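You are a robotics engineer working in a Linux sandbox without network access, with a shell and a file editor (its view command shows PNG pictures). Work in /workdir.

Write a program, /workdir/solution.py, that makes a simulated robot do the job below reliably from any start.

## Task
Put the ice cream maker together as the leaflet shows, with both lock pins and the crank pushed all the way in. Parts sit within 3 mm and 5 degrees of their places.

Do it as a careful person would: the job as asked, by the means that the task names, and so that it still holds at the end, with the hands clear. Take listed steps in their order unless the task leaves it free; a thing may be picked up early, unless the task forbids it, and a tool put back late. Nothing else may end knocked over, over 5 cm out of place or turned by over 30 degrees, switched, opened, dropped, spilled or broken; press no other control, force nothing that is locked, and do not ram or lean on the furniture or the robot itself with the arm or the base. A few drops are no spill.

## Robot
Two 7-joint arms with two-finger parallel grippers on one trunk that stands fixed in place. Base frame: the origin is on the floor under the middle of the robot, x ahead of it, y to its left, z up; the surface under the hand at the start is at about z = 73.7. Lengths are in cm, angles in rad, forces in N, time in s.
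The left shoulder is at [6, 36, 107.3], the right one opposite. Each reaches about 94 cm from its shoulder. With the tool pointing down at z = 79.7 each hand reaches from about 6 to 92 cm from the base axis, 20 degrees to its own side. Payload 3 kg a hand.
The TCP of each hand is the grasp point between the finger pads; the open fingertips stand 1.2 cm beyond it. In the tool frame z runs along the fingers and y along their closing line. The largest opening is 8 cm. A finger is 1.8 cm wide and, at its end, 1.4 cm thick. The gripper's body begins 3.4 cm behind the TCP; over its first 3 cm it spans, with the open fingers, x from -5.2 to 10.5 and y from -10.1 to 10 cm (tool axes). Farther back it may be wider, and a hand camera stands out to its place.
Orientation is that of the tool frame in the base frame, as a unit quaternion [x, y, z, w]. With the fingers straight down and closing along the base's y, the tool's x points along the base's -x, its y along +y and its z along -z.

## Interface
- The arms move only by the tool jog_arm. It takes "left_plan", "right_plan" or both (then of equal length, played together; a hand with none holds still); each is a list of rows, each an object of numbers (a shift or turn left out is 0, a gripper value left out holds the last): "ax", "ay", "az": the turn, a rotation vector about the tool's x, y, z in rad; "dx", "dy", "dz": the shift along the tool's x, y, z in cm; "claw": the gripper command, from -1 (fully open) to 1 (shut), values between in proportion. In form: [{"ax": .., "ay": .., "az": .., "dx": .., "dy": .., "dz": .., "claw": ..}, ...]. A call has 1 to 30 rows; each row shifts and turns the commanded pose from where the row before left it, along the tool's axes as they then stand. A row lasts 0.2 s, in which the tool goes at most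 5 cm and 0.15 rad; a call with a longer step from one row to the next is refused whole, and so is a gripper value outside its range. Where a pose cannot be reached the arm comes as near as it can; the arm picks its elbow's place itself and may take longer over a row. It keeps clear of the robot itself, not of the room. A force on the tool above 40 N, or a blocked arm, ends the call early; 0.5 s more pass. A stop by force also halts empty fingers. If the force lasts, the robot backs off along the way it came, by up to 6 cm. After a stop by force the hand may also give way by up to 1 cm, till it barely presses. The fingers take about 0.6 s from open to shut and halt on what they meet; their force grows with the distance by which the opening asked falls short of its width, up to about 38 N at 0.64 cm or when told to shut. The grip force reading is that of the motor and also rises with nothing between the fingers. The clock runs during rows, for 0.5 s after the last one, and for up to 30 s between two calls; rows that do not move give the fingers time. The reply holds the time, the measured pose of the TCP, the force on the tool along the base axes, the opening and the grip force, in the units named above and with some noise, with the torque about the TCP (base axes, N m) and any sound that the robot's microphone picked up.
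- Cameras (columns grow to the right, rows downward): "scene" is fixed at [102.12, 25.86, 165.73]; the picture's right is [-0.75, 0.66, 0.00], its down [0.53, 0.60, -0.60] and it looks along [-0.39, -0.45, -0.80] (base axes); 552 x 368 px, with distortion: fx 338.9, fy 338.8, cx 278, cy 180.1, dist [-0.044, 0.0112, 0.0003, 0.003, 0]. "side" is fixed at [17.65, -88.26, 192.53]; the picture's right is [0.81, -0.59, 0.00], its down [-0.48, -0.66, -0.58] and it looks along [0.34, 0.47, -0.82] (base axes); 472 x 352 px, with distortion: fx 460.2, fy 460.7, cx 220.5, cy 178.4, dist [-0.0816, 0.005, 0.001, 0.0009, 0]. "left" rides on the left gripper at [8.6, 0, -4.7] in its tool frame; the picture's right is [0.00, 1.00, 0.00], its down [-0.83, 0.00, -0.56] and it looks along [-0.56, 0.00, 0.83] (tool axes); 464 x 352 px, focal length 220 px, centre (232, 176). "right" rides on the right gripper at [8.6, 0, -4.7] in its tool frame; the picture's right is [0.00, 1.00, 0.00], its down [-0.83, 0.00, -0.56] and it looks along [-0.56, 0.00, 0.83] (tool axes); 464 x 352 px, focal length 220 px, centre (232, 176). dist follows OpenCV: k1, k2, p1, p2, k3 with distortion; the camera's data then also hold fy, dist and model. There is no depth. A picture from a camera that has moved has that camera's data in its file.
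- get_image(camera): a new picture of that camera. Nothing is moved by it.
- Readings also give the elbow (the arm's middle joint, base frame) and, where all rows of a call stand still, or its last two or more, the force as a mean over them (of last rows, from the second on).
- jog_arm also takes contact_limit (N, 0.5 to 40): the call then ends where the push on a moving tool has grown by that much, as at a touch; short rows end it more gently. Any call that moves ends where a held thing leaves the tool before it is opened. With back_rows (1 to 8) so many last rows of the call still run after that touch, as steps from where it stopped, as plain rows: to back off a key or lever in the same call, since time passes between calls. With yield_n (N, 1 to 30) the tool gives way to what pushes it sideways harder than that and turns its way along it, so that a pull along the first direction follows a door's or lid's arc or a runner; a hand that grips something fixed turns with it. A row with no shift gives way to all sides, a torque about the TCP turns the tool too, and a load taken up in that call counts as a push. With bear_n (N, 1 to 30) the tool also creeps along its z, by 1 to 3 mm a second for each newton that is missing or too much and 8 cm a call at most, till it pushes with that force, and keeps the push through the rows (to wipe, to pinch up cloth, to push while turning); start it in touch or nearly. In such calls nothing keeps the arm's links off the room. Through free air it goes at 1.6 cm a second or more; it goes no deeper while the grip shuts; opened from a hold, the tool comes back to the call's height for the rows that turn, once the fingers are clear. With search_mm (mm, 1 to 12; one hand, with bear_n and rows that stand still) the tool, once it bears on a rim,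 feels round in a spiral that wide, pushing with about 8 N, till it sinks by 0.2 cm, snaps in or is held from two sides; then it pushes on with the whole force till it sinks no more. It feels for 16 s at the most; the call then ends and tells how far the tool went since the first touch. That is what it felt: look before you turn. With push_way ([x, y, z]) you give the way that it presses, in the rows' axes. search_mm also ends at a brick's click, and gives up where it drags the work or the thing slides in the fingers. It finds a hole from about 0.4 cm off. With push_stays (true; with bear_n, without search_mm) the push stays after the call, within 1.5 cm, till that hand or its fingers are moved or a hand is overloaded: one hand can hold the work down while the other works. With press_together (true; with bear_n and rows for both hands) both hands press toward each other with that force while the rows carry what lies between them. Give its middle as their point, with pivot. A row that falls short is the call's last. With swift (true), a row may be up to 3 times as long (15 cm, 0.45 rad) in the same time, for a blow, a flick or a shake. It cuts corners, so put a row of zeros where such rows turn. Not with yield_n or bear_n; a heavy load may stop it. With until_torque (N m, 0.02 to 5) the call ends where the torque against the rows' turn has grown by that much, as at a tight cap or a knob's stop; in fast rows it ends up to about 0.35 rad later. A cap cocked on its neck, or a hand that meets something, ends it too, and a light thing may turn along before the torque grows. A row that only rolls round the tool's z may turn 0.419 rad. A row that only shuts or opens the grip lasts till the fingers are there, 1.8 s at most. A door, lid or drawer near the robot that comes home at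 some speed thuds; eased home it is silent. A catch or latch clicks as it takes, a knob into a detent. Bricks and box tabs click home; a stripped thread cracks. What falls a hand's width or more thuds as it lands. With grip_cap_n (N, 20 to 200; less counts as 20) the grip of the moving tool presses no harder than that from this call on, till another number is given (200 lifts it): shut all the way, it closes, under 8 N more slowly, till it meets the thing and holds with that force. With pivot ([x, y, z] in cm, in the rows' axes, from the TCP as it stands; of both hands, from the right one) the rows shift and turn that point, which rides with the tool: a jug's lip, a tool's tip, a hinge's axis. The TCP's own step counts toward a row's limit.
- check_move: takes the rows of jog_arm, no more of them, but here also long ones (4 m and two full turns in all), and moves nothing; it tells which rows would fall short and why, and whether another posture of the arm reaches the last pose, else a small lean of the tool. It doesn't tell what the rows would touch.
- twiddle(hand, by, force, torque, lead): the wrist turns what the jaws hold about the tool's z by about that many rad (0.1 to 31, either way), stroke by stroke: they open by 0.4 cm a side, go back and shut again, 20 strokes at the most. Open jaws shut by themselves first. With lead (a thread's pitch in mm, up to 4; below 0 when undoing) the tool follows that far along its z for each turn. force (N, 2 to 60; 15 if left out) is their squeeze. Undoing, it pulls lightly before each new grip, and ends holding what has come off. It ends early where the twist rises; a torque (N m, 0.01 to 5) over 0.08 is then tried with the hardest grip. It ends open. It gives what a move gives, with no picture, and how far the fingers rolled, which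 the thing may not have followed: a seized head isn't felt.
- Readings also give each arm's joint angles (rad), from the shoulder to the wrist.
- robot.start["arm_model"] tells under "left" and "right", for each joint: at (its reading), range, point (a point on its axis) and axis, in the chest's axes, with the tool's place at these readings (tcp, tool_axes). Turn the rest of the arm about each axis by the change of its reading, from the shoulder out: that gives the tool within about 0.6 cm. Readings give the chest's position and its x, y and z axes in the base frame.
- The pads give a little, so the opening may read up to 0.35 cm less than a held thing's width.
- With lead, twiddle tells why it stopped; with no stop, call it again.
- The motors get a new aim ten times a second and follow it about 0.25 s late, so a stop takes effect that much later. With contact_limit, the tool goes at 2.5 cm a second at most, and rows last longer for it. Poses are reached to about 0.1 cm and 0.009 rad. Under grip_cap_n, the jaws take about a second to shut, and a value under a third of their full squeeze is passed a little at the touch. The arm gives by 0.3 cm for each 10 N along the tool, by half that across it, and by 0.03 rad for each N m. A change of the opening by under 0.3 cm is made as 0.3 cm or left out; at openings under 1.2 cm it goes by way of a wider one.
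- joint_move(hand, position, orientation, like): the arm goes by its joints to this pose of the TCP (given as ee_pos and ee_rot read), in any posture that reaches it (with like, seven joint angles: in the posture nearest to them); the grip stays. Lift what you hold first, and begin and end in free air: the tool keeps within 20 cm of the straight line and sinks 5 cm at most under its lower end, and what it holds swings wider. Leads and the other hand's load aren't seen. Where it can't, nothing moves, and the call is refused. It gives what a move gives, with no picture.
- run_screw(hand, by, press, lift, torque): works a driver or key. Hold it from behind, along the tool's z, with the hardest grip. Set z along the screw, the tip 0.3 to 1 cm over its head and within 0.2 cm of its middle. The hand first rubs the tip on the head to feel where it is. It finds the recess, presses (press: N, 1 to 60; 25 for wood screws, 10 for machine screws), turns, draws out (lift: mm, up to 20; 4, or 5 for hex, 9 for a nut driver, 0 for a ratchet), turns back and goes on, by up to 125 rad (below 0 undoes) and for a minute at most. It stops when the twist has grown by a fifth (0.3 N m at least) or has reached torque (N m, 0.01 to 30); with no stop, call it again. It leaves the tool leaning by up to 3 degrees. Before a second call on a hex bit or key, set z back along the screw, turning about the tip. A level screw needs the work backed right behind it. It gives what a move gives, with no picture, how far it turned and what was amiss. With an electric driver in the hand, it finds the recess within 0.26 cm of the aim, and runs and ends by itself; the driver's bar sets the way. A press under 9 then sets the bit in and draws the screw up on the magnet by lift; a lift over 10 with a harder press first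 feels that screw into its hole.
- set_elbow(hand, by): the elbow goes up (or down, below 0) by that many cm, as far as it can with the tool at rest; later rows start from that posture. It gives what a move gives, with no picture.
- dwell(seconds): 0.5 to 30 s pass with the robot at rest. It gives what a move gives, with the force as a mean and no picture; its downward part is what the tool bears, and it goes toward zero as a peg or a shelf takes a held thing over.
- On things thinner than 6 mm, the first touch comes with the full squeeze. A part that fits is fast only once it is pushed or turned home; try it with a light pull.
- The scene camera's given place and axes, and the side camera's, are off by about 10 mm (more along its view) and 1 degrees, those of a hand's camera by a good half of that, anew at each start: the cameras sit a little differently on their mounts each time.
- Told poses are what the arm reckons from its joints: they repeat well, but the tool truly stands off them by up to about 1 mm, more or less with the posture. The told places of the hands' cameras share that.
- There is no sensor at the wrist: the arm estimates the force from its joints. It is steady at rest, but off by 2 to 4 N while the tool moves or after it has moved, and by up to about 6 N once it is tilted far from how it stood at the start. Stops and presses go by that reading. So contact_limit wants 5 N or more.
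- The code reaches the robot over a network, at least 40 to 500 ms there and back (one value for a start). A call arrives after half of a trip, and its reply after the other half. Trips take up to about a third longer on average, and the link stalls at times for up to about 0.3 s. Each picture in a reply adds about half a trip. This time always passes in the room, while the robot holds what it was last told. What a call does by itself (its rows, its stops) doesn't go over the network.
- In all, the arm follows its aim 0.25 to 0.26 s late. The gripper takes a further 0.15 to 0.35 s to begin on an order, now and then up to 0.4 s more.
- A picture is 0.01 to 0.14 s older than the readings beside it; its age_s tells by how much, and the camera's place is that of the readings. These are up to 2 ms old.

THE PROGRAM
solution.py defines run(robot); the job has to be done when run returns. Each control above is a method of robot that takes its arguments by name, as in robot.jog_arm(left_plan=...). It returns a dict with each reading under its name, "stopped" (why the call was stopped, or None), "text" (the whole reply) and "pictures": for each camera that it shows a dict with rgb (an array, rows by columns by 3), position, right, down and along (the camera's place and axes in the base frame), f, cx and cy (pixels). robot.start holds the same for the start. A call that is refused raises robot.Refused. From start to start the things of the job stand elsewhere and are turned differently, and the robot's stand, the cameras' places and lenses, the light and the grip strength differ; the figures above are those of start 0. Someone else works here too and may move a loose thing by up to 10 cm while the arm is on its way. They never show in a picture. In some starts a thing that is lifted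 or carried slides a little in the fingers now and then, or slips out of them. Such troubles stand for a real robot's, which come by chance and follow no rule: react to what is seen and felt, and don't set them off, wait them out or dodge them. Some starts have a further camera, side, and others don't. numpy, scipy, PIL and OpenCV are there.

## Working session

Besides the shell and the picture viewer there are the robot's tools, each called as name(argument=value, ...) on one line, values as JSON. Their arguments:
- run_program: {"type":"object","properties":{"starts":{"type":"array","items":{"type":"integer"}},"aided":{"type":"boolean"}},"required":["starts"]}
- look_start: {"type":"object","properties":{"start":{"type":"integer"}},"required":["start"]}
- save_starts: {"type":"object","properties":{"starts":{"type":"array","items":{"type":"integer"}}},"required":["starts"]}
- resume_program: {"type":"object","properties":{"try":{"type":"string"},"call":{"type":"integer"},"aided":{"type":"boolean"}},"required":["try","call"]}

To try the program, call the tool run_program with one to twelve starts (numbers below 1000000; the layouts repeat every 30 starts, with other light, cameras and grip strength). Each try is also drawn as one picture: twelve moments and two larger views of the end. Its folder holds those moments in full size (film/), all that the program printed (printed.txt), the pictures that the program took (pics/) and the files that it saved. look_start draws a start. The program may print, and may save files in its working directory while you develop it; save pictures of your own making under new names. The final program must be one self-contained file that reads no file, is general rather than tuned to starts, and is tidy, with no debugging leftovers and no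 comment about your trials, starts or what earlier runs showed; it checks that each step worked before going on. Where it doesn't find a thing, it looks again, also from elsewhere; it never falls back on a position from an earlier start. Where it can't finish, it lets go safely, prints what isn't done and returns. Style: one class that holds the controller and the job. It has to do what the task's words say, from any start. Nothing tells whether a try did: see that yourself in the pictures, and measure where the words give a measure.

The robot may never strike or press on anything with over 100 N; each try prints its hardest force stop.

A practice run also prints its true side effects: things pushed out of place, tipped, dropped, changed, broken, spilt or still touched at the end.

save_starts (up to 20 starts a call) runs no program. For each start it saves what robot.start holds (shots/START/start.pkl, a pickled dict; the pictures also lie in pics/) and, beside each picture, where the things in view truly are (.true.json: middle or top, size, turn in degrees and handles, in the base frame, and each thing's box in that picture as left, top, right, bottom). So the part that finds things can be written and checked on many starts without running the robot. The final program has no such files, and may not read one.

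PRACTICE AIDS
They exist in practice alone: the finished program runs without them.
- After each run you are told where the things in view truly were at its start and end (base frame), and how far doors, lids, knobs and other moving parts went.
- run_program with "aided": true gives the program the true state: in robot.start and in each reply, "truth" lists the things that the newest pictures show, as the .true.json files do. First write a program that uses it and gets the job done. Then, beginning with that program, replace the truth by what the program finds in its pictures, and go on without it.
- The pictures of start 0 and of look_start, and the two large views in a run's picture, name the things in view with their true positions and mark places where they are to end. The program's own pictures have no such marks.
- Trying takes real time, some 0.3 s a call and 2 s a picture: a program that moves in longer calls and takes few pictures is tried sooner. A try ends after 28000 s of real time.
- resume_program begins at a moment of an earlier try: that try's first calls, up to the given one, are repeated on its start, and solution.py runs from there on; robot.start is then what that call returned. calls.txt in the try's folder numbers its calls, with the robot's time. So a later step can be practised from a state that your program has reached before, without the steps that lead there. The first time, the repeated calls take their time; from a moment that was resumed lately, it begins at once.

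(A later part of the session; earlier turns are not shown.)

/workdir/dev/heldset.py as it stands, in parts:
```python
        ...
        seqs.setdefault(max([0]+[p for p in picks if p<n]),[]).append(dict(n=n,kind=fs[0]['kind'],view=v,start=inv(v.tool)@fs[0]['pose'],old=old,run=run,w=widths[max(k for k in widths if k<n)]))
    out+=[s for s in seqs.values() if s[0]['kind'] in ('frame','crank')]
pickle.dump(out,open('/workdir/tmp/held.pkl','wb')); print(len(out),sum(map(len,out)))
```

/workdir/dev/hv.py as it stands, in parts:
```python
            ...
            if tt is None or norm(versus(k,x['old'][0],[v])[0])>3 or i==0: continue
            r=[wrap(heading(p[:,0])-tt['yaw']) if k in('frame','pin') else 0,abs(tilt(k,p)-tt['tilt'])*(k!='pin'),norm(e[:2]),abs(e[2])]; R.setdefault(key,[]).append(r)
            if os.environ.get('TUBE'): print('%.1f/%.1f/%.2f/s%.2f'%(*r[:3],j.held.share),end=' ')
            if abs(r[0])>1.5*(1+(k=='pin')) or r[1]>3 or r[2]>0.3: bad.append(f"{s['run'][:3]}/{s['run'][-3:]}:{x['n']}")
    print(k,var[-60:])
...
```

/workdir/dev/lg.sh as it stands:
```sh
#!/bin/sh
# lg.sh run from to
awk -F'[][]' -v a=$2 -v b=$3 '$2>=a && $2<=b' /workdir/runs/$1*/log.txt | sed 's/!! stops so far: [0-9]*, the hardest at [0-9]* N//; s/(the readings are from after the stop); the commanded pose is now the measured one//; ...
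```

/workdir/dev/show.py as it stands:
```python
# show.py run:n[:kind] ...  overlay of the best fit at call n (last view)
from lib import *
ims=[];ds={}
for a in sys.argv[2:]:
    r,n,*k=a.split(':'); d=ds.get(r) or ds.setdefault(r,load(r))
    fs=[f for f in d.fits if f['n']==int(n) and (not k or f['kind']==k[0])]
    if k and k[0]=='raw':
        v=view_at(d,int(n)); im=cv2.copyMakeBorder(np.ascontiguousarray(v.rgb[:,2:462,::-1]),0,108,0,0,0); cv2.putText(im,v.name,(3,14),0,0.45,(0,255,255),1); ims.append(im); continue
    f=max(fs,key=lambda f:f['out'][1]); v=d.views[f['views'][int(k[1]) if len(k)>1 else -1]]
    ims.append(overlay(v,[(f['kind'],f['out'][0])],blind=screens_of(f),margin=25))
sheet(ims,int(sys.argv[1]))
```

run_program(starts=[310,311,320,335,347,348,331,350], aided=true)

```text
start 310: the program ran to its end; ended at 1238 s after 586 calls; force stops 0; side effects: none; picture: runs/042_start310/film.png
truly, at the start (base frame, cm): ice cream tub middle [79.3, 14.1, 82.2], turned 26.0 degrees; cream can middle [66.7, 47.6, 80.6], turned 8.0 degrees; dasher middle [67.7, 37.6, 82.3], turned -84.0 degrees; can cover middle [81.3, 48.9, 76.5], turned 142.0 degrees; drive gear middle [82.1, 39.2, 75.8], turned -84.0 degrees; gear frame middle [83.6, -18.9, 78.1], turned 108.0 degrees; lock pin middle [63.6, -12.9, 76.0], turned -78.0 degrees; lock pin middle [64.8, -18.8, 76.0], turned -78.0 degrees; hand crank middle [70.5, -22.5, 76.2], turned -78.0 degrees; gear tray middle [73.8, -19.5, 75.4], turned -78.0 degrees
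truly, at the end (base frame, cm): ice cream tub middle [63.3, 8.9, 82.2], turned -39.0 degrees; cream can middle [63.4, 8.9, 81.2], turned 29.0 degrees; dasher middle [63.3, 8.9, 83.3], turned -129.0 degrees; can cover middle [63.4, 8.8, 87.1], turned 103.0 degrees; drive gear middle [63.3, 8.9, 88.9], turned -153.0 degrees; gear frame middle [63.2, 8.9, 90.3], turned -39.0 degrees; lock pin middle [56.4, 13.3, 88.6], turned -38.0 degrees; lock pin middle [69.0, 3.1, 88.6], turned -40.0 degrees; hand crank middle [70.5, 2.9, 87.9], turned -39.0 degrees
[330] pin 1: the pin 1 missed its hole
[365] pin 1: the pin 1 missed its hole
END can [0.1 0.1 -1. ] 0; das [-0.  0.  1.1] 0; cov [0.1 -0.  4.9] 0; gea [-0.  0.  6.7] 0; fra [-0.1 -0.1 8.1] 0; pin [-8.1 -0.9 6.4] 3; pin [8.1 -0.9 6.4] 4; cra [9.4 -0.1 5.7] 88
cpu 173 pics 150 done 8 MB 397

start 311: the program ran to its end; ended at 1090 s after 473 calls; force stops 0; side effects: none; picture: runs/042_start311/film.png
truly, at the start (base frame, cm): ice cream tub middle [77.6, 18.4, 82.2], turned -144.0 degrees; cream can middle [59.2, 53.8, 80.6], turned -8.0 degrees; dasher middle [63.6, 40.7, 82.3], turned -79.0 degrees; can cover middle [76.8, 56.8, 76.5], turned 83.0 degrees; drive gear middle [77.9, 43.4, 75.8], turned -79.0 degrees; gear frame middle [90.1, -16.6, 77.9], turned 163.0 degrees; lock pin middle [65.7, -6.5, 76.0], turned -71.0 degrees; lock pin middle [67.6, -12.2, 76.0], turned -71.0 degrees; hand crank middle [73.8, -15.1, 76.2], turned -71.0 degrees; can tray middle [69.8, 48.4, 76.1], turned -79.0 degrees; gear tray middle [76.7, -11.7, 75.4], turned -71.0 degrees
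truly, at the end (base frame, cm): ice cream tub middle [63.7, 15.2, 82.2], turned -55.0 degrees; cream can middle [63.7, 15.2, 81.2], turned -33.0 degrees; dasher middle [63.7, 15.2, 83.3], turned -145.0 degrees; can cover middle [63.7, 15.2, 87.1], turned 25.0 degrees; drive gear middle [63.7, 15.2, 88.9], turned -51.0 degrees; gear frame middle [63.7, 15.3, 90.3], turned -55.0 degrees; lock pin middle [67.6, 8.1, 88.6], turned -55.0 degrees; lock pin middle [58.3, 21.4, 88.6], turned -55.0 degrees; hand crank middle [69.1, 7.5, 87.9], turned -55.0 degrees
[39] can: the tub is no longer where it was
END can [-0. -0. -1.] 0; das [-0. -0.  1.1] 0; cov [-0. -0.  4.9] 0; gea [-0. -0.  6.7] 0; fra [-0.1 0.1 8.1] 0; pin [8.1 -0.9 6.4] 18; pin [-8.2 -0.9 6.4] 11; cra [9.4 0. 5.7] 90
cpu 156 pics 122 done 8 MB 390

start 320: the program ran to its end; ended at 1295 s after 551 calls; force stops 0; side effects: none; picture: runs/042_start320/film.png
truly, at the start (base frame, cm): ice cream tub middle [83.5, 16.2, 81.7], turned 123.0 degrees; cream can middle [60.7, 46.8, 80.1], turned 68.0 degrees; dasher middle [70.5, 37.4, 81.8], turned -55.0 degrees; can cover middle [71.8, 56.0, 76.0], turned -137.0 degrees; drive gear middle [82.4, 45.7, 75.3], turned -55.0 degrees; gear frame middle [93.5, -16.3, 77.4], turned -81.0 degrees; lock pin middle [71.7, -7.7, 75.5], turned -71.0 degrees; lock pin middle [73.6, -13.4, 75.5], turned -71.0 degrees; hand crank middle [79.8, -16.3, 75.7], turned -71.0 degrees
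truly, at the end (base frame, cm): ice cream tub middle [66.3, 14.7, 81.7], turned -49.0 degrees; cream can middle [66.4, 14.8, 80.7], turned 66.0 degrees; dasher middle [66.3, 14.8, 82.8], turned -29.0 degrees; can cover middle [66.3, 14.7, 86.6], turned -120.0 degrees; drive gear middle [66.2, 14.7, 88.4], turned -165.0 degrees; gear frame middle [66.3, 14.7, 89.8], turned -49.0 degrees; lock pin middle [70.8, 8.0, 88.1], turned -49.0 degrees; lock pin middle [60.3, 20.3, 88.1], turned -50.0 degrees; hand crank middle [72.5, 7.5, 87.5], turned -49.0 degrees
[237] frame: the frame slipped out of the fingers
[468] crank: the crank slipped out of the fingers
END can [-0.  0.1 -1. ] 0; das [-0.1 0.1 1.1] 1; cov [0. 0. 4.9] 0; gea [-0.1 -0.1 6.7] 0; fra [0. 0. 8.1] 0; pin [8. -1.  6.4] 24; pin [-8.2 -0.9 6.4] 4; cra [9.5 -0.  5.8] 91
cpu 223 pics 146 done 8 MB 395

start 335: the program ran to its end; ended at 1001 s after 443 calls; force stops 0; side effects: none; picture: runs/042_start335/film.png
truly, at the start (base frame, cm): ice cream tub middle [70.5, 29.1, 82.2], turned -88.0 degrees; cream can middle [47.6, 65.5, 80.6], turned -23.0 degrees; dasher middle [53.3, 52.9, 82.3], turned -77.0 degrees; can cover middle [64.0, 68.2, 76.5], turned 102.0 degrees; drive gear middle [67.4, 56.1, 75.8], turned -77.0 degrees; gear frame middle [82.8, 0.9, 78.1], turned -85.0 degrees; lock pin middle [64.9, 7.7, 76.0], turned -85.0 degrees; lock pin middle [65.5, 1.8, 76.0], turned -85.0 degrees; hand crank middle [70.7, -2.6, 76.2], turned -85.0 degrees; gear tray middle [74.3, 0.1, 75.4], turned -85.0 degrees; can tray middle [59.2, 60.9, 76.1], turned -77.0 degrees
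truly, at the end (base frame, cm): ice cream tub middle [56.5, 28.5, 82.2], turned -40.0 degrees; cream can middle [56.5, 28.5, 81.2], turned -63.0 degrees; dasher middle [56.5, 28.5, 83.3], turned -128.0 degrees; can cover middle [56.5, 28.5, 87.1], turned 151.0 degrees; drive gear middle [56.5, 28.5, 88.9], turned -56.0 degrees; gear frame middle [56.5, 28.6, 90.3], turned -40.0 degrees; lock pin middle [62.1, 22.7, 88.6], turned -40.0 degrees; lock pin middle [49.7, 33.1, 88.6], turned -40.0 degrees; hand crank middle [63.7, 22.4, 87.9], turned -39.0 degrees
[355] crank: the crank is no longer where it was
END can [0. 0. -1.] 0; das [0. 0. 1.1] 0; cov [0. 0. 4.9] 0; gea [0. 0. 6.7] 0; fra [-0.1 0.1 8.1] 0; pin [8. -0.8 6.4] 15; pin [-8.2 -0.8 6.4] 1; cra [9.4 -0.  5.7] 88
cpu 132 pics 118 done 8 MB 389

start 347: the program ran to its end; ended at 1006 s after 492 calls; force stops 0; side effects: none; picture: runs/042_start347/film.png
truly, at the start (base frame, cm): ice cream tub middle [81.4, 8.0, 81.4], turned 41.0 degrees; cream can middle [64.9, 46.6, 79.8], turned -5.0 degrees; dasher middle [68.0, 32.7, 81.5], turned -72.0 degrees; can cover middle [79.2, 51.1, 75.6], turned 78.0 degrees; drive gear middle [81.8, 37.2, 75.0], turned -72.0 degrees; gear frame middle [89.6, -21.1, 77.3], turned 91.0 degrees; lock pin middle [75.3, -12.9, 75.2], turned -91.0 degrees; lock pin middle [75.2, -18.9, 75.2], turned -91.0 degrees; hand crank middle [79.9, -23.7, 75.4], turned -91.0 degrees; gear tray middle [83.8, -21.5, 74.5], turned -91.0 degrees; can tray middle [73.1, 41.2, 75.2], turned -72.0 degrees
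truly, at the end (base frame, cm): ice cream tub middle [67.3, 10.1, 81.4], turned -50.0 degrees; cream can middle [67.3, 10.1, 80.4], turned -24.0 degrees; dasher middle [67.2, 10.1, 82.5], turned -49.0 degrees; can cover middle [67.2, 10.1, 86.2], turned 58.0 degrees; drive gear middle [67.3, 10.1, 88.1], turned -121.0 degrees; gear frame middle [67.4, 10.1, 89.5], turned -50.0 degrees; lock pin middle [71.9, 3.3, 87.7], turned -50.0 degrees; lock pin middle [61.4, 15.7, 87.7], turned -50.0 degrees; hand crank middle [73.5, 2.8, 87.0], turned -50.0 degrees
[58] can: the tub is no longer where it was
END can [0. 0. -1.] 0; das [-0.1 -0.1 1.1] 0; cov [-0.1 -0.1 4.8] 0; gea [0. 0. 6.7] 0; fra [0.1 0.1 8.1] 0; pin [8.2 -0.8 6.3] 15; pin [-8.1 -0.9 6.3] 9; cra [9.6 0.1 5.6] 90
cpu 142 pics 130 done 8 MB 397

start 348: the program ran to its end; ended at 782 s after 416 calls; force stops 0; side effects: none; picture: runs/042_start348/film.png
truly, at the start (base frame, cm): ice cream tub middle [78.3, 28.2, 81.9], turned -90.0 degrees; cream can middle [58.2, 59.7, 80.3], turned -51.0 degrees; dasher middle [61.2, 48.7, 82.0], turned -84.0 degrees; can cover middle [76.8, 60.6, 76.2], turned 22.0 degrees; drive gear middle [75.6, 50.1, 75.5], turned -84.0 degrees; gear frame middle [84.5, -5.6, 77.8], turned -69.0 degrees; lock pin middle [65.4, -3.9, 75.7], turned -69.0 degrees; lock pin middle [67.6, -9.5, 75.7], turned -69.0 degrees; hand crank middle [73.8, -12.2, 75.9], turned -69.0 degrees; can tray middle [68.0, 55.9, 75.8], turned -84.0 degrees
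truly, at the end (base frame, cm): ice cream tub middle [62.5, 16.2, 81.9], turned -55.0 degrees; cream can middle [62.5, 16.2, 80.9], turned -76.0 degrees; dasher middle [62.5, 16.2, 83.0], turned -145.0 degrees; can cover middle [62.6, 16.2, 86.8], turned -64.0 degrees; drive gear middle [62.6, 16.2, 88.6], turned -79.0 degrees; gear frame middle [62.5, 16.3, 90.0], turned -55.0 degrees; lock pin middle [66.3, 9.1, 88.3], turned -56.0 degrees; lock pin middle [57.1, 22.4, 88.3], turned -55.0 degrees; hand crank middle [68.0, 8.7, 87.6], turned -55.0 degrees
END can [-0. 0. -1.] 0; das [-0.  0.  1.1] 0; cov [0.1 0.1 4.9] 0; gea [0.1 0.1 6.7] 0; fra [-0.1 0.1 8.1] 0; pin [8. -1.  6.4] 21; pin [-8.2 -0.9 6.4] 14; cra [9.3 0.2 5.7] 92
cpu 125 pics 106 done 8 MB 393

start 331: the program ran to its end; ended at 820 s after 433 calls; force stops 0; side effects: none; picture: runs/042_start331/film.png
truly, at the start (base frame, cm): ice cream tub middle [81.3, 16.5, 82.1], turned -102.0 degrees; cream can middle [61.5, 46.9, 80.5], turned -76.0 degrees; dasher middle [64.1, 34.6, 82.2], turned -76.0 degrees; can cover middle [73.0, 50.0, 76.3], turned 125.0 degrees; drive gear middle [78.1, 38.2, 75.7], turned -76.0 degrees; gear frame middle [90.8, -12.4, 78.0], turned -71.0 degrees; lock pin middle [71.8, -9.9, 75.9], turned -71.0 degrees; lock pin middle [73.7, -15.6, 75.9], turned -71.0 degrees; hand crank middle [79.8, -18.6, 76.1], turned -71.0 degrees; gear tray middle [82.7, -15.2, 75.2], turned -71.0 degrees
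truly, at the end (base frame, cm): ice cream tub middle [66.6, 10.4, 82.1], turned -43.0 degrees; cream can middle [66.6, 10.4, 81.1], turned -90.0 degrees; dasher middle [66.6, 10.4, 83.2], turned -134.0 degrees; can cover middle [66.6, 10.4, 86.9], turned 139.0 degrees; drive gear middle [66.7, 10.5, 88.8], turned -89.0 degrees; gear frame middle [66.6, 10.4, 90.2], turned -43.0 degrees; lock pin middle [72.0, 4.2, 88.5], turned -43.0 degrees; lock pin middle [60.1, 15.2, 88.5], turned -43.0 degrees; hand crank middle [73.7, 4.0, 87.8], turned -42.0 degrees
END can [0. 0. -1.] 0; das [0. 0. 1.1] 0; cov [0. 0. 4.8] 0; gea [0. 0.1 6.7] 0; fra [0. 0. 8.1] 0; pin [8.2 -0.9 6.4] 17; pin [-8. -0.9 6.4] 15; cra [9.6 0.2 5.7] 92
cpu 136 pics 114 done 8 MB 395

start 350: the program ran to its end; ended at 1172 s after 533 calls; force stops 1, the hardest at 42 N; side effects: none; picture: runs/042_start350/film.png
truly, at the start (base frame, cm): ice cream tub middle [83.5, 16.2, 81.6], turned 123.0 degrees; cream can middle [60.7, 46.8, 80.0], turned 68.0 degrees; dasher middle [70.5, 37.4, 81.7], turned -55.0 degrees; can cover middle [71.8, 56.0, 75.8], turned -137.0 degrees; drive gear middle [82.4, 45.7, 75.2], turned -55.0 degrees; gear frame middle [93.5, -16.3, 77.2], turned -81.0 degrees; lock pin middle [71.7, -7.7, 75.4], turned -71.0 degrees; lock pin middle [73.6, -13.4, 75.4], turned -71.0 degrees; hand crank middle [79.8, -16.3, 75.6], turned -71.0 degrees; can tray middle [73.0, 47.0, 75.4], turned -55.0 degrees
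truly, at the end (base frame, cm): ice cream tub middle [64.9, 18.8, 81.6], turned -53.0 degrees; cream can middle [64.8, 18.8, 80.6], turned 47.0 degrees; dasher middle [64.9, 18.8, 82.7], turned -52.0 degrees; can cover middle [64.9, 18.7, 86.4], turned -128.0 degrees; drive gear middle [64.9, 18.8, 88.3], turned -139.0 degrees; gear frame middle [64.8, 18.9, 89.7], turned -53.0 degrees; lock pin middle [69.0, 11.9, 87.9], turned -53.0 degrees; lock pin middle [59.2, 24.8, 87.9], turned -53.0 degrees; hand crank middle [70.5, 11.3, 87.2], turned -52.0 degrees
[207] frame: no hand could get at the frame
[282] frame: the frame does not go in
END can [-0.1 -0.1 -1. ] 0; das [-0. -0.  1.1] 0; cov [0.1 -0.1 4.8] 0; gea [-0. -0.  6.7] 0; fra [-0.1 -0.  8.1] 0; pin [8. -0.9 6.3] 28; pin [-8.2 -0.9 6.3] 14; cra [9.4 -0.  5.6] 89
cpu 166 pics 138 done 8 MB 395
```

```bash
cd /workdir && sh dev/lg.sh 042_start310 270 410 230 | grep -v "^\[[0-9]*\] \. . \(locate\|pick\|inspect\|recover\|work\|.*travel\)" | cut -c1-230
```

```text
[272] held frame n=29 v=1 share 0.59 moved 0.12 err [ 0.05 -0.01 -0.19] yaw 1.0 tilt 0.7/1 inhand [-0.59 0.02 3.37] short 8.0 askew 1
[273] . r lower_in>aim>move 3 t 563.4 [61.77 10.5 98.76] F [ 2. -0. -5.] w 4.1 33.5 j 0.4 
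[274] held frame n=30 v=1 share 0.66 moved 0.04 err [ 0.02 -0.02 -0.07] yaw -0.1 tilt 0.7/1 inhand [-0.62 0.03 3.35] short 7.9 askew 0
[274] refit ok tub n=1 v=2 share 0.42 moved 0.04 err [-0.01 0.04 -0.02] yaw 0.3 tilt 0.0/0
[275] . r lower_in>aim>move 5 t 566.3 [63.81 8.46 93.98] F [ 2. -0. -3.] w 4.1 33.9 j 0.4 
[276] held frame n=28 v=1 share 0.62 moved 0.14 err [-0.02 0.03 -0.17] yaw 0.3 tilt 0.3/1 inhand [-0.6 -0.02 3.35] short 3.2 askew 0
[277] . r lower_in>aim>settle>move 1 t 568.1 [63.79 8.45 93.7 ] F [ 2. -0. -2.] w 4.1 33.9 j 0.4 
[278] . r lower_in>settle>move 1 t 569.0 [63.87 8.41 93.69] F [ 3. 0. -2.] w 4.1 33.9 j 0.4 
[279] . r lower_in>feel 19 t 573.6 [63.88 8.45 90.72] F [ 1. -2. -2.] w 4.1 33.8 j 0.4 {'cl': 9} !! stopped in row 19 (right hand): the force on the tool changed by as much as was asked; the commanded pose now lies on the row's li
[279] release short -0.08
[280] . r lower_in>release>set_fingers 1 t 574.9 [63.89 8.45 90.73] F [ 1. -2. 0.] w 5.11 0.1 j 0.4 
[281] . r lower_in>release>move 4 t 576.5 [64.5 8.42 94.69] F [ 1. 0. -1.] w 5.11 0.1 j 0.4 
[285] refit ok tub n=1 v=2 share 0.44 moved 0.15 err [ 0.04 0.1 -0.15] yaw 0.2 tilt 0.0/0
[285] refit ok frame n=3 v=2 share 0.59 moved 0.14 err [-0.07 0.04 -0.1 ] yaw -0.2 tilt 0.7/0
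[285] INSPECT frame True [0.03 0.06 0.83] [ 0.02 -0.09 0.03]
[285] ATTEMPT pin 1 t=582.0
[289] refit ok pin n=1 v=2 share 0.48 moved 0.09 err [-0.02 0.03 -0.1 ] yaw 0.2 tilt 1.0/0
[290] grip pin 1 right [ 0. -1.5 0.62] lean [ 2. -11. 0.] roll -49 strain 0.2
[293] refit ok pin n=1 v=1 share 0.46 moved 0.03 err [-0.01 0.01 -0.1 ] yaw 0.7 tilt 1.0/0
[295] refit ok pin n=1 v=1 share 0.51 moved 0.07 err [ 0.06 -0. -0.1 ] yaw 0.1 tilt 1.0/0
[303] held pin n=10 v=1 share 0.33 moved 0.08 err [-0.24 -0.09 0.59] yaw -2.9 tilt 0.7/17 inhand [-1.16 -0. 1.24] short 20.8 askew 43
[303] SEAT
[307] . l push_in>brace>set_fingers 1 t 616.4 [ 37.81 41.83 112.43] F [ 0. 1. -0.] w 0.0 26.4 j 0.2 
[310] refit ok framed tub n=1 v=1 share 0.48 moved 0.12 err [-0. 0.02 -0.08] yaw -0.7 tilt 0.0/0
[311] . l push_in>brace>move 3 t 626.9 [73.1 7.34 89.35] F [1. 3. 1.] w 0.0 26.6 j 0.4 
[312] . l push_in>brace>settle>move 2 t 628.0 [72.51 6.69 89.42] F [1. 4. 1.] w 0.0 26.7 j 0.4 
[313] . l push_in>brace>settle 1 t 628.9 [72.51 6.66 89.42] F [2. 6. 1.] w 0.0 26.1 j 0.4 
[314] . l push_in>brace>settle 1 t 629.8 [72.53 6.64 89.37] F [3. 7. 1.] w 0.0 26.1 j 0.4 
[316] held pin n=10 v=1 share 0.27 moved 0.02 err [-0.08 -0.38 0.58] yaw -2.6 tilt 14.9/15 inhand [-1.14 -0.02 1.22] short 4.7 askew 0
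[317] . r push_in>aim>move 3 t 637.3 [62.9 -0.53 94.45] F [ 2. -3. -0.] w 1.46 33.9 j 0.7 
[318] held pin n=10 v=1 share 0.21 moved 0.04 err [-0.1 -0.4 0.2] yaw -2.5 tilt 15.1/15 inhand [-0.87 -0.03 1.4 ] short 5.0 askew 1
[318] refit ok framed tub n=1 v=2 share 0.47 moved 0.06 err [ 0.06 0.03 -0.08] yaw -0.5 tilt 0.0/0
[319] . r push_in>aim>move 5 t 639.8 [66.8 -2.02 89.79] F [-0. -1. 0.] w 1.46 33.7 j 0.6 
[320] held pin n=10 v=1 share 0.24 moved 0.16 err [-0.06 -0.32 0.67] yaw -2.6 tilt 15.3/16 inhand [-0.94 0.01 1.06] short 4.0 askew 0
[321] . r push_in>aim>settle>move 1 t 641.1 [66.85 -1.74 89.36] F [ 0. -2. 1.] w 1.46 34.2 j 0.6 
[322] . r push_in>start_in>feel 24 t 644.1 [67.25 -1.33 89.38] F [ 1. -1. -0.] w 1.46 33.9 j 0.6 {'cl': 11.899999999999999} Fo [2. 4. 0.] [72.58, 6.77, 89.43] !! stopped in row 11 (right hand): the force on the tool changed by as 
[323] . r push_in>start_in>feel_round 10 t 650.1 [68.07 -0.75 90. ] F [ 1. 1. -1.] w 1.46 33.8 j 0.5 {'bear_n': 17, 'search_mm': 5, 'push_way': [-0.9837588388091263, 0.008040246100979122, 0.17931509001630544]} Fo [ 2. 3. -1.] [72.
[324] . r push_in>start_in>settle>move 3 t 651.4 [67.16 -1.52 89.44] F [ 4. -2. 0.] w 1.46 34.0 j 0.6 Fo [ 1. 4. -0.] [72.86, 7.21, 89.52] 
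[325] . r push_in>start_in>settle 1 t 652.3 [67.13 -1.52 89.44] F [ 5. -4. 0.] w 1.46 33.0 j 0.6 Fo [1. 3. 0.] [72.86, 7.21, 89.52] 
[326] . r push_in>start_in>settle 1 t 653.2 [67.07 -1.5 89.41] F [ 5. -6. 1.] w 1.46 34.1 j 0.6 Fo [ 1. 3. -0.] [72.85, 7.21, 89.52] 
[327] . l push_in>start_in>move 3 t 654.5 [72.63 6.79 89.44] F [ 3. 7. -0.] w 0.0 26.5 j 0.4 Fo [ 4. -4. 0.] [67.01, -1.43, 89.35] 
[328] . r push_in>start_in>feel 23 t 659.3 [67.96 -0.44 89.49] F [ 4. -2. 0.] w 1.46 34.4 j 0.6 {'cl': 17} Fo [ 2. 4. -0.] [72.71, 7.0, 89.45] !! stopped in row 20 (right hand): the force on the tool changed by as much as was aske
[329] held pin n=10 v=1 share 0.25 moved 0.26 err [0.35 0.27 0.87] yaw -3.9 tilt 14.9/29 inhand [-0.95 0.02 1.04] short 2.0 askew 0
[330] . r push_in>start_in>move 9 t 662.2 [66.31 -2.57 89.34] F [ 0. -0. -0.] w 1.46 33.7 j 0.6 Fo [1. 3. 0.] [72.71, 7.0, 89.45] 
[330] PRINT pin 1: the pin 1 missed its hole
[340] refit ok framed tub n=1 v=2 share 0.44 moved 0.17 err [ 0.02 -0.04 -0.02] yaw -0.3 tilt 0.0/0
[340] ATTEMPT pin 1 t=689.7
[340] SEAT
[344] . l push_in>brace>set_fingers 1 t 696.6 [ 38.01 42.03 112.53] F [1. 0. 0.] w 0.0 26.3 j 0.1 
[347] refit ok framed tub n=1 v=1 share 0.46 moved 0.03 err [ 0.02 -0.03 -0.05] yaw -1.1 tilt 0.0/0
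[348] . l push_in>brace>move 3 t 706.9 [73.33 7.73 89.4 ] F [-0. 3. 1.] w 0.0 26.4 j 0.3 
[349] . l push_in>brace>settle>move 2 t 708.0 [72.8 6.94 89.4 ] F [2. 3. 1.] w 0.0 26.6 j 0.3 
[350] . l push_in>brace>settle 1 t 708.9 [72.71 6.95 89.56] F [2. 4. 0.] w 0.0 26.3 j 0.3 
[351] . l push_in>brace>settle 1 t 709.8 [72.74 6.91 89.39] F [ 3. 5. -0.] w 0.0 26.3 j 0.3 
[353] held pin n=10 v=1 share 0.26 moved 0.24 err [0.45 0.16 0.8 ] yaw -4.7 tilt 30.1/32 inhand [-0.97 0.09 1.06] short 4.7 askew 0
[354] . r push_in>aim>move 3 t 716.3 [64.08 -0.73 95.2 ] F [ 2. -2. -0.] w 1.46 33.8 j 0.7 
[355] held pin n=10 v=1 share 0.27 moved 0.06 err [0.43 0.04 0.73] yaw -5.1 tilt 29.9/32 inhand [-1.02 0.05 1.08] short 4.7 askew 0
[355] refit ok framed tub n=1 v=2 share 0.48 moved 0.03 err [ 0.05 -0.03 -0.05] yaw -0.8 tilt 0.0/0
[356] . r push_in>aim>move 6 t 719.1 [67.39 -2.06 89.38] F [ 1. -1. 1.] w 1.46 34.4 j 0.6 
[357] held pin n=10 v=1 share 0.23 moved 0.27 err [0.48 0.17 0.54] yaw -6.3 tilt 29.5/26 inhand [-1.02 -0.02 1.04] short 4.0 askew 1
[358] . r push_in>aim>settle>move 1 t 720.4 [67.44 -1.76 89.3 ] F [ 1. -2. 0.] w 1.46 34.8 j 0.6 
[359] . r push_in>start_in>feel 24 t 723.8 [67.91 -1.19 89.33] F [ 0. -1. -1.] w 1.46 34.4 j 0.6 {'cl': 11.899999999999999} Fo [ 1. 5. -0.] [72.77, 6.99, 89.41] !! stopped in row 13 (right hand): the force on the tool changed by a
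[360] . r push_in>start_in>feel_round 10 t 729.9 [68.6 -0.7 90.1] F [-1. 0. 0.] w 1.46 33.9 j 0.6 {'bear_n': 17, 'search_mm': 5, 'push_way': [-0.985386277237433, -0.007038738207901125, 0.17018913242799596]} Fo [ 1. 4. -0.] [72.95,
[361] . r push_in>start_in>settle>move 2 t 731.0 [67.83 -1.21 89.32] F [2. 1. 3.] w 1.46 33.9 j 0.6 Fo [ 1. 4. -0.] [72.95, 7.29, 89.47] 
[362] . l push_in>start_in>move 2 t 732.1 [72.85 7.14 89.42] F [3. 6. 1.] w 0.0 26.4 j 0.3 Fo [ 2. -1. 2.] [67.83, -1.2, 89.32] 
[363] . r push_in>start_in>feel 20 t 735.2 [68.24 -0.82 89.35] F [ 1. -2. 2.] w 1.46 34.3 j 0.6 {'cl': 17} Fo [1. 5. 1.] [73.0, 7.34, 89.5] !! stopped in row 12 (right hand): the force on the tool changed by as much as was asked; 
[364] held pin n=10 v=1 share 0.23 moved 0.16 err [0.49 0.24 0.37] yaw -5.1 tilt 30.4/25 inhand [-1.41 0.01 1.41] short 2.1 askew 1
[365] . r push_in>start_in>move 7 t 737.8 [66.75 -2.56 89.26] F [ 2. -1. 0.] w 1.46 33.8 j 0.6 Fo [1. 5. 1.] [73.0, 7.34, 89.5] 
[365] PRINT pin 1: the pin 1 missed its hole
[375] refit ok framed tub n=1 v=2 share 0.43 moved 0.26 err [ 0. 0.02 -0.04] yaw 0.6 tilt 0.0/0
[375] ATTEMPT pin 1 t=765.4
[375] SEAT
[376] SETDOWN
[379] held pin n=10 v=1 share 0.27 moved 0.19 err [0.75 0.41 0.11] yaw -2.9 tilt 0.7/21 inhand [-1.43 -0.01 1.47] short 8.1 askew 27
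[380] . r set_down>settle>move 1 t 783.1 [ 76.54 -12.34 82.18] F [-0. -1. 0.] w 1.46 33.8 j 0.3 
[381] . r set_down>feel 27 t 788.5 [ 76.51 -12.43 77.1 ] F [ 1. -1. 2.] w 1.46 33.7 j 0.3 {'cl': 7} !! stopped in row 24 (right hand): the force on the tool changed by as much as was asked; the commanded pose now lies on the row's
[381] release short 8.37
[382] . r set_down>release>set_fingers 1 t 789.6 [ 76.5 -12.43 77.1 ] F [ 2. -0. 1.] w 2.45 0.1 j 0.3 
[383] . r set_down>release>move 5 t 791.4 [ 75.93 -12.73 81.01] F [ 0. -2. -2.] w 2.45 0.0 j 0.3 
[391] refit ok framed tub n=1 v=2 share 0.51 moved 0.10 err [ 0. 0.04 -0.14] yaw 0.5 tilt 0.0/0
[391] ATTEMPT pin 1 t=810.0
[391] SLIDE [64.4 8.54] -32 -> [62.9 8.54] -40 [0. 1.3 0.4 0.4 1.5 0. 0.4 0.4 1.3 0. 0.4 0.4 0.6 0. ]
[394] . l arrange_tub>slide_tub>take_hold>set_fingers 1 t 817.3 [ 38.01 41.96 112.64] F [0. 1. 1.] w 6.05 0.0 j 0.1 
[396] refit ok framed tub n=1 v=1 share 0.48 moved 0.09 err [ 0.02 -0. -0.06] yaw 0.5 tilt 0.0/0
[397] . l arrange_tub>slide_tub>take_hold>move 2 t 822.7 [56.78 13.24 92.65] F [-0. 2. 2.] w 6.05 0.1 j 0.4 
[398] refit ok framed tub n=1 v=1 share 0.52 moved 0.10 err [-0.02 0.08 -0.02] yaw 0.7 tilt 0.0/0
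[399] . l slide_tub>take_hold>settle>move 1 t 824.1 [56.85 13.34 92.54] F [-0. 1. 0.] w 6.05 0.1 j 0.4 
[400] . l arrange_tub>slide_tub>take_hold>creep 15 t 827.8 [56.91 13.38 88.57] F [2. 1. 2.] w 6.05 0.1 j 0.4 {'cl': 7} 
[401] . l arrange_tub>slide_tub>take_hold>set_fingers 1 t 829.6 [56.89 13.38 88.57] F [1. 1. 2.] w 3.65 33.9 j 0.4 
[402] . l arrange_tub>slide_tub 30 t 836.4 [56.2 14.38 88.57] F [ 6. -0. 2.] w 3.65 33.6 j 0.4 
[403] . l arrange_tub>slide_tub>set_fingers 1 t 837.9 [56.2 14.38 88.57] F [2. 1. 2.] w 6.05 0.1 j 0.4 
[407] refit ok framed tub n=1 v=2 share 0.48 moved 0.09 err [-0.06 -0.04 -0.05] yaw -0.1 tilt 0.0/0
```

```bash
cd /workdir && sh dev/lg.sh 042_start350 262 312 230 | grep -v "^\[[0-9]*\] \. . \(locate\|pick\|inspect\|recover\|work\|.*travel\)"; grep -n "above 40\|force on the tool r\|40 N" runs/042_start350/log.txt | cut -c1-500
```

```text
[263] refit ok frame n=1 v=1 share 0.42 moved 0.16 err [ 0.04 -0.08 -0. ] yaw -0.5 tilt 1.9/2
[269] held frame n=25 v=1 share 0.71 moved 0.15 err [-0. -0.05 -0.12] yaw 0.5 tilt 3.0/2 inhand [0.58 0.06 3.32] short 9.1 askew 2
[269] SEAT
[272] held frame n=26 v=1 share 0.71 moved 0.58 err [ 0.04 -0.12 -0. ] yaw -0.2 tilt 0.8/1 inhand [0.59 0.08 3.34] short 7.9 askew 1
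[273] . r lower_in>aim>move 2 t 590.5 [62.31 9.76 97.84] F [ 0. -1. -3.] w 4.1 24.1 j 0.8 
[274] held frame n=27 v=1 share 0.66 moved 0.63 err [0. 0.01 0.01] yaw -0.2 tilt 0.6/1 inhand [0.52 0.2 3.41] short 7.8 askew 1
[274] refit ok tub n=1 v=2 share 0.38 moved 0.19 err [-0.04 -0.04 -0.05] yaw -0.4 tilt 0.0/0
[275] . r lower_in>aim>move 5 t 593.4 [65.96 11.15 93.47] F [ 0. -1. -3.] w 4.1 24.1 j 0.7 
[276] held frame n=26 v=1 share 0.68 moved 0.81 err [ 0.03 -0.04 -0.02] yaw 0.2 tilt 0.6/2 inhand [0.58 0.13 3.39] short 3.3 askew 1
[277] . r lower_in>aim>settle>move 1 t 595.2 [65.79 11.21 93.05] F [ 2. -1. -3.] w 4.1 24.3 j 0.7 
[278] . r lower_in>aim>settle 1 t 596.1 [65.95 11.08 93.19] F [ 0. -1. -3.] w 4.1 24.6 j 0.7 
[279] . r lower_in>aim>settle 1 t 597.1 [65.94 11.09 93.08] F [-1. -1. -2.] w 4.1 24.1 j 0.7 
[280] . r lower_in>settle>move 1 t 598.1 [65.85 11.14 93.07] F [-1. -1. -2.] w 4.1 23.7 j 0.7 
[281] . r lower_in>feel 19 t 601.0 [65.89 11.06 91.99] F [ 0. -1. -3.] w 4.1 23.9 j 0.7 {'cl': 9} !! stopped in row 10 (right hand): the force on the tool changed by as much as was asked; the commanded pose now lies on the row's l
[282] . r lower_in>feel_round 10 t 606.7 [65.93 10.8 91.33] F [ 2. -2. -2.] w 4.11 23.4 j 0.7 {'bear_n': 12, 'search_mm': 5, 'push_way': [0.17469085292781936, 0.03150989410674951, 0.984119013370198]} !! the right tool went since t
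[282] PRINT frame: the frame does not go in
[290] refit ok tub n=1 v=2 share 0.45 moved 0.09 err [-0.02 0.01 -0.12] yaw 0.3 tilt 0.0/0
[290] ATTEMPT frame t=623.7
[290] SEAT
[294] held frame n=27 v=1 share 0.72 moved 0.88 err [ 0.04 -0.09 0.04] yaw 0.2 tilt 6.6/6 inhand [0.25 0. 3.35] short 8.0 askew 6
[295] . r lower_in>aim>move 2 t 635.4 [62.1 9.56 97.96] F [-0. 1. -3.] w 4.11 24.7 j 0.7 
[296] held frame n=27 v=1 share 0.64 moved 0.03 err [-0.01 -0.07 -0.01] yaw 0.1 tilt 0.9/0 inhand [ 0.2 -0.03 3.4 ] short 7.9 askew 0
[296] refit ok tub n=1 v=2 share 0.37 moved 0.10 err [-0. 0. -0.02] yaw -0.5 tilt 0.0/0
[297] . r lower_in>aim>move 5 t 638.5 [65.93 11.1 93.41] F [ 0. -1. -3.] w 4.11 23.6 j 0.6 
[298] held frame n=26 v=1 share 0.64 moved 0.63 err [ 0.07 0.06 -0.11] yaw -0.3 tilt 1.1/0 inhand [0.29 0.05 3.3 ] short 3.3 askew 1
[299] . r lower_in>aim>settle>move 1 t 640.2 [65.92 11.08 93.11] F [ 1. -1. -3.] w 4.11 24.0 j 0.6 
[300] . r lower_in>aim>settle 1 t 641.2 [65.94 11.09 92.99] F [ 0. -1. -4.] w 4.11 23.6 j 0.6 
[301] . r lower_in>settle>move 1 t 642.1 [65.91 11.2 93. ] F [-1. -1. -2.] w 4.11 24.3 j 0.6 
[302] . r lower_in>settle 1 t 643.1 [65.91 11.09 92.98] F [-0. -1. -2.] w 4.11 23.7 j 0.6 
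[303] . r lower_in>feel 19 t 646.0 [65.9 10.88 91.38] F [-3. -5. -2.] w 4.11 23.5 j 0.6 {'cl': 9} !! stopped in row 11 (right hand): the force on the tool changed by as much as was asked; the commanded pose now lies on the row's l
[304] . r lower_in>feel_round 10 t 654.0 [66.04 11.01 90.08] F [ 1. 1. -1.] w 4.13 24.4 j 0.6 {'bear_n': 12, 'search_mm': 5, 'push_way': [0.08270689484340456, 0.0030845694463488005, 0.9965691420953652]} !! the right tool went sinc
[304] release short -0.04
[305] . r lower_in>release>set_fingers 1 t 655.4 [66.04 11.01 90.08] F [1. 1. 0.] w 5.12 0.0 j 0.6 
[306] . r lower_in>release>move 5 t 657.1 [66.01 10.74 94.04] F [ 0. -1. -0.] w 5.12 0.0 j 0.6 
[310] refit ok tub n=1 v=2 share 0.38 moved 0.19 err [ 0.05 -0.02 -0.1 ] yaw -0.3 tilt 0.0/0
[310] refit ok frame n=3 v=2 share 0.57 moved 0.12 err [ 0.02 -0.02 -0.13] yaw -0.0 tilt 0.2/0
[310] INSPECT frame True [-0.05 0.11 0.33] [ 0.05 -0.1 -0.05]
[310] ATTEMPT pin 1 t=665.9
[310] SLIDE [66.05 11.18] -37 -> [64.55 18.68] -50 [0.1 1.6 0.4 0.4 1.8 0. 0.5 0.5 1.5 0. 0.4 0.4 0.6 0. ]
```

```bash
cd /workdir/dev && sh lg.sh 042_start310 296 303 200 2>/dev/null || (cd ..; sh dev/lg.sh 042_start310 296 303 200); python3 show.py 3 042_start310:303 042_start310:316 042_start310:318:pin 042_start310:320 042_start310:329 042_start310:357; grep -n "!!" ../runs/042_start350/log.txt | grep -v "as much as was asked\|tool went since" | cut -c1-420
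```

```text
[296] . r pick>take_hold>settle>move 1 t 600.8 [ 61.85 -19.41 80.47] F [ 1. -4. -0.] w 3.2 0.0 j 0.2 
[297] . r pick>take_hold>settle 1 t 601.7 [ 61.84 -19.53 80.34] F [ 0. -3. 0.] w 3.2 0.0 j 0.2 
[298] . r pick>take_hold>settle 1 t 602.6 [ 61.87 -19.44 80.44] F [ 0. -4. 1.] w 3.2 0.1 j 0.2 
[299] . r pick>take_hold>creep 15 t 606.4 [ 62.64 -19.25 76.59] F [ 2. -0. 3.] w 3.2 0.2 j 0.2 {'cl': 7} 
[300] . r pick>take_hold>set_fingers 1 t 607.7 [ 62.63 -19.21 76.58] F [2. 0. 4.] w 1.48 34.1 j 0.2 
[301] . r pick>move 5 t 609.4 [ 62.59 -19.3 79.49] F [ 2. -1. -1.] w 1.48 34.0 j 0.2 
[302] . r pick>move 8 t 611.8 [ 62.68 -19.31 97.59] F [ 0. -0. -0.] w 1.46 33.7 j 0.4 
[303] held pin n=10 v=1 share 0.33 moved 0.08 err [-0.24 -0.09 0.59] yaw -2.9 tilt 0.7/17 inhand [-1.16 -0. 1.24] short 20.8 askew 43
[303] SEAT
490:[476]    . r push_in>push_home>feel 26 t 993.7 [72.58  5.15 90.94] F [ 6. -4. -2.] w 0.78 23.7 j 0.3 {'contact_limit': 20} Fo [ 1. -0.  2.] [57.57, 27.34, 88.79] !! stopped in row 5 (right hand): the force on the tool passed its limit at 42 N (the readings are from after the stop); the commanded pose is now the measured one
```

View /workdir/tmp/a.png

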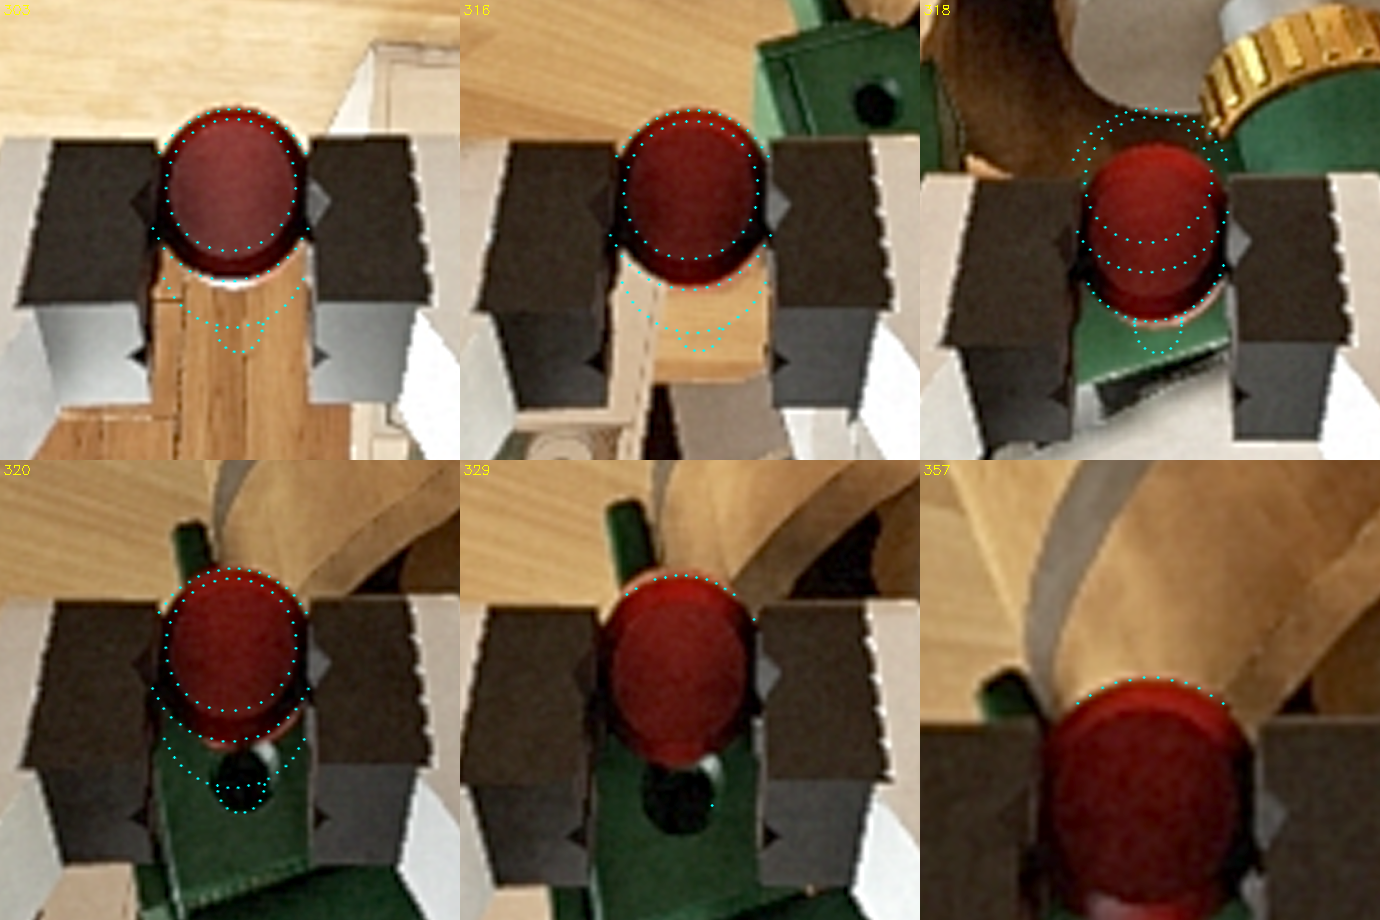

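```bash
cd /workdir && sh dev/lg.sh 042_start350 464 500 330 | grep -v "^\[[0-9]*\] \. . \(locate\|pick\|inspect\|recover\|work\|.*travel\)" | sed 's/the force on the tool changed by as much.*//' | head -32; cd dev; sed -i "s/in ('frame','crank')/in sys.argv[1:]/" heldset.py; python3 heldset.py pin; sed -i "s/abs(tilt(k,p)-tt\['tilt'\])\*(k!='pin')/abs(tilt(k,p)-tt['tilt'])*(k!='pin')/; s/or r\[2\]>0.3:/or r[2]>0.3 or r[3]>0.3:/; s/>1.5\*(1+(k=='pin'))/>1.5*(1+3*(k=='pin'))/" hv.py
python3 hv.py pin '' > ../tmp/o1.txt & python3 hv.py pin 'rival = best_fit([shift(x, 0, z) @ held.pose for x, z in product((-0.3, 0, 0.3), (-0.2, 0.2, 0.5))])=>rival = best_fit([shift(x, 0, z) @ ry(a) @ held.pose for x, z, a in product((-0.3, 0, 0.3), (-0.2, 0.2, 0.5), (0, -14, 14))])' > ../tmp/o2.txt; wait; cat ../tmp/o1.txt ../tmp/o2.txt
```

```text
[464] . r push_in>start_in>feel 28 t 960.2 [73.47 4.25 90.98] F [ 4. -2. 0.] w 0.78 24.1 j 0.3 {'cl': 18.9} Fo [-0. -0. 2.] [57.75, 26.91, 89.04] !! stopped in row 28 (right hand): 
[465] . r push_in>start_in>feel_round 10 t 977.3 [72.84 4.43 90.64] F [ 9. -2. -2.] w 0.88 24.1 j 0.3 {'bear_n': 27, 'search_mm': 5, 'push_way': [0.021207226114678207, 0.9997634376096912, -0.004829324939800834]} Fo [-2. 3. 1.] [57.67, 27.04, 89.06] !! the right tool went since the first touch: [-0.66, 0.16, -0.37]
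[466] . r push_in>start_in>settle>move 2 t 978.5 [73.22 4.57 90.9 ] F [5. 2. 2.] w 0.8 24.3 j 0.3 Fo [-1. 2. 2.] [57.67, 27.03, 89.07] 
[467] . r push_in>start_in>settle 1 t 979.5 [73.37 4.38 90.88] F [1. 4. 2.] w 0.8 24.2 j 0.3 Fo [1. 0. 2.] [57.69, 26.94, 89.07] 
[468] . r push_in>start_in>settle 1 t 980.4 [73.46 4.3 90.84] F [-0. 4. 2.] w 0.78 24.3 j 0.3 Fo [ 1. -0. 2.] [57.68, 26.96, 89.05] 
[469] . l push_in>start_in>move 1 t 981.4 [57.78 26.86 89.08] F [-2. 1. 2.] w 0.0 19.3 j 0.2 Fo [-0. 4. 2.] [73.47, 4.27, 90.84] 
[470] held crank n=1 v=1 share 0.37 moved 0.09 err [0.02 0.01 0.08] yaw 0.5 tilt 73.7/13 inhand [-1.87 0.32 0.39] short 5.2 askew 2
[471] . l push_in>push_home 1 t 982.8 [57.88 26.93 89.06] F [-2. 2. 2.] w 0.0 18.6 j 0.2 Fo [0. 3. 2.] [73.48, 4.25, 90.84] 
[472] . r push_in>push_home>feel 12 t 985.9 [73.14 4.41 90.79] F [ 10. -11. 3.] w 0.82 24.1 j 0.3 {'cl': 20} Fo [-5. 4. 2.] [57.83, 27.02, 89.06] 
[473] . l push_in>push_home 1 t 986.9 [57.71 26.94 89.05] F [-6. 5. 3.] w 0.0 18.5 j 0.2 Fo [ 11. -11. 2.] [73.14, 4.41, 90.75] 
[474] . r push_in>push_home>feel 17 t 991.0 [72.46 5.49 91.12] F [ 22. -26. 6.] w 0.91 24.1 j 0.3 {'cl': 20} Fo [-14. 16. 2.] [57.43, 27.43, 88.91] 
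[475] . l push_in>push_home 1 t 992.0 [57.64 27.28 88.86] F [-20. 26. 2.] w 0.0 19.4 j 0.2 Fo [ 23. -28. 1.] [72.52, 5.24, 90.84] 
[476] . r push_in>push_home>feel 26 t 993.7 [72.58 5.15 90.94] F [ 6. -4. -2.] w 0.78 23.7 j 0.3 {'cl': 20} Fo [ 1. -0. 2.] [57.57, 27.34, 88.79] !! stopped in row 5 (right hand): the force on the tool passed its limit at 42 N 
[477] . r push_in>push_home>move 1 t 994.6 [72.59 5.15 90.95] F [ 6. -2. -1.] w 0.78 23.8 j 0.3 Fo [ 1. -1. 2.] [57.57, 27.37, 88.84] 
[478] . l push_in>unbrace>move 4 t 996.2 [56.6 28.51 88.84] F [ 1. 0. -0.] w 0.0 18.8 j 0.2 Fo [ 6. -2. -1.] [72.59, 5.15, 90.95] 
[478] release short 4.08
[479] . r push_in>release>set_fingers 1 t 997.4 [72.46 5.25 90.93] F [ 2. 0. -1.] w 1.78 0.1 j 0.3 Fo [ 1. 0. -0.] [56.61, 28.49, 88.85] 
[480] . r push_in>release>move 5 t 999.2 [72.03 3.72 94.73] F [ 2. 1. -1.] w 1.78 0.0 j 0.3 Fo [ 1. -0. 0.] [56.61, 28.49, 88.85] 
[485] refit ok framed tub n=1 v=2 share 0.44 moved 0.65 err [-0.01 -0.01 -0.25] yaw -0.8 tilt 0.0/0
[485] refit ok crank n=361 v=2 share 0.37 moved 0.60 err [0.58 0.36 0.01] yaw -1.8 tilt 62.0/27
[485] INSPECT crank False [4.48 0.61 4.03] [ 4.48 0.34 -0.45]
[493] refit ok framed tub n=1 v=2 share 0.47 moved 0.06 err [ 0.05 -0.01 -0.22] yaw -0.8 tilt 0.0/0
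[493] ATTEMPT crank t=1056.6
[497] refit ok crank n=1 v=2 share 0.47 moved 0.09 err [0.57 0.34 0.15] yaw -0.2 tilt 63.4/27
122 581
pin 
    all 454 rms [29.36  0.    0.11  0.15] med [0.32 0.   0.06 0.04]
    bad 33 028/232:350 028/232:352 032/240:605 032/240:607 032/240:609 032/240:613 032/242:571 032/242:573 032/242:575 032/242:579 032/243:398 032/243:400 78 s
pin in product((-0.3, 0, 0.3), (-0.2, 0.2, 0.5), (0, -14, 14))])
    all 454 rms [29.36  0.    0.13  0.22] med [0.32 0.   0.06 0.05]
    bad 73 028/229:322 028/229:324 028/229:326 028/232:350 028/232:352 028/232:354 032/240:605 032/240:607 032/240:609 032/240:613 032/242:571 032/242:573 206 s
```

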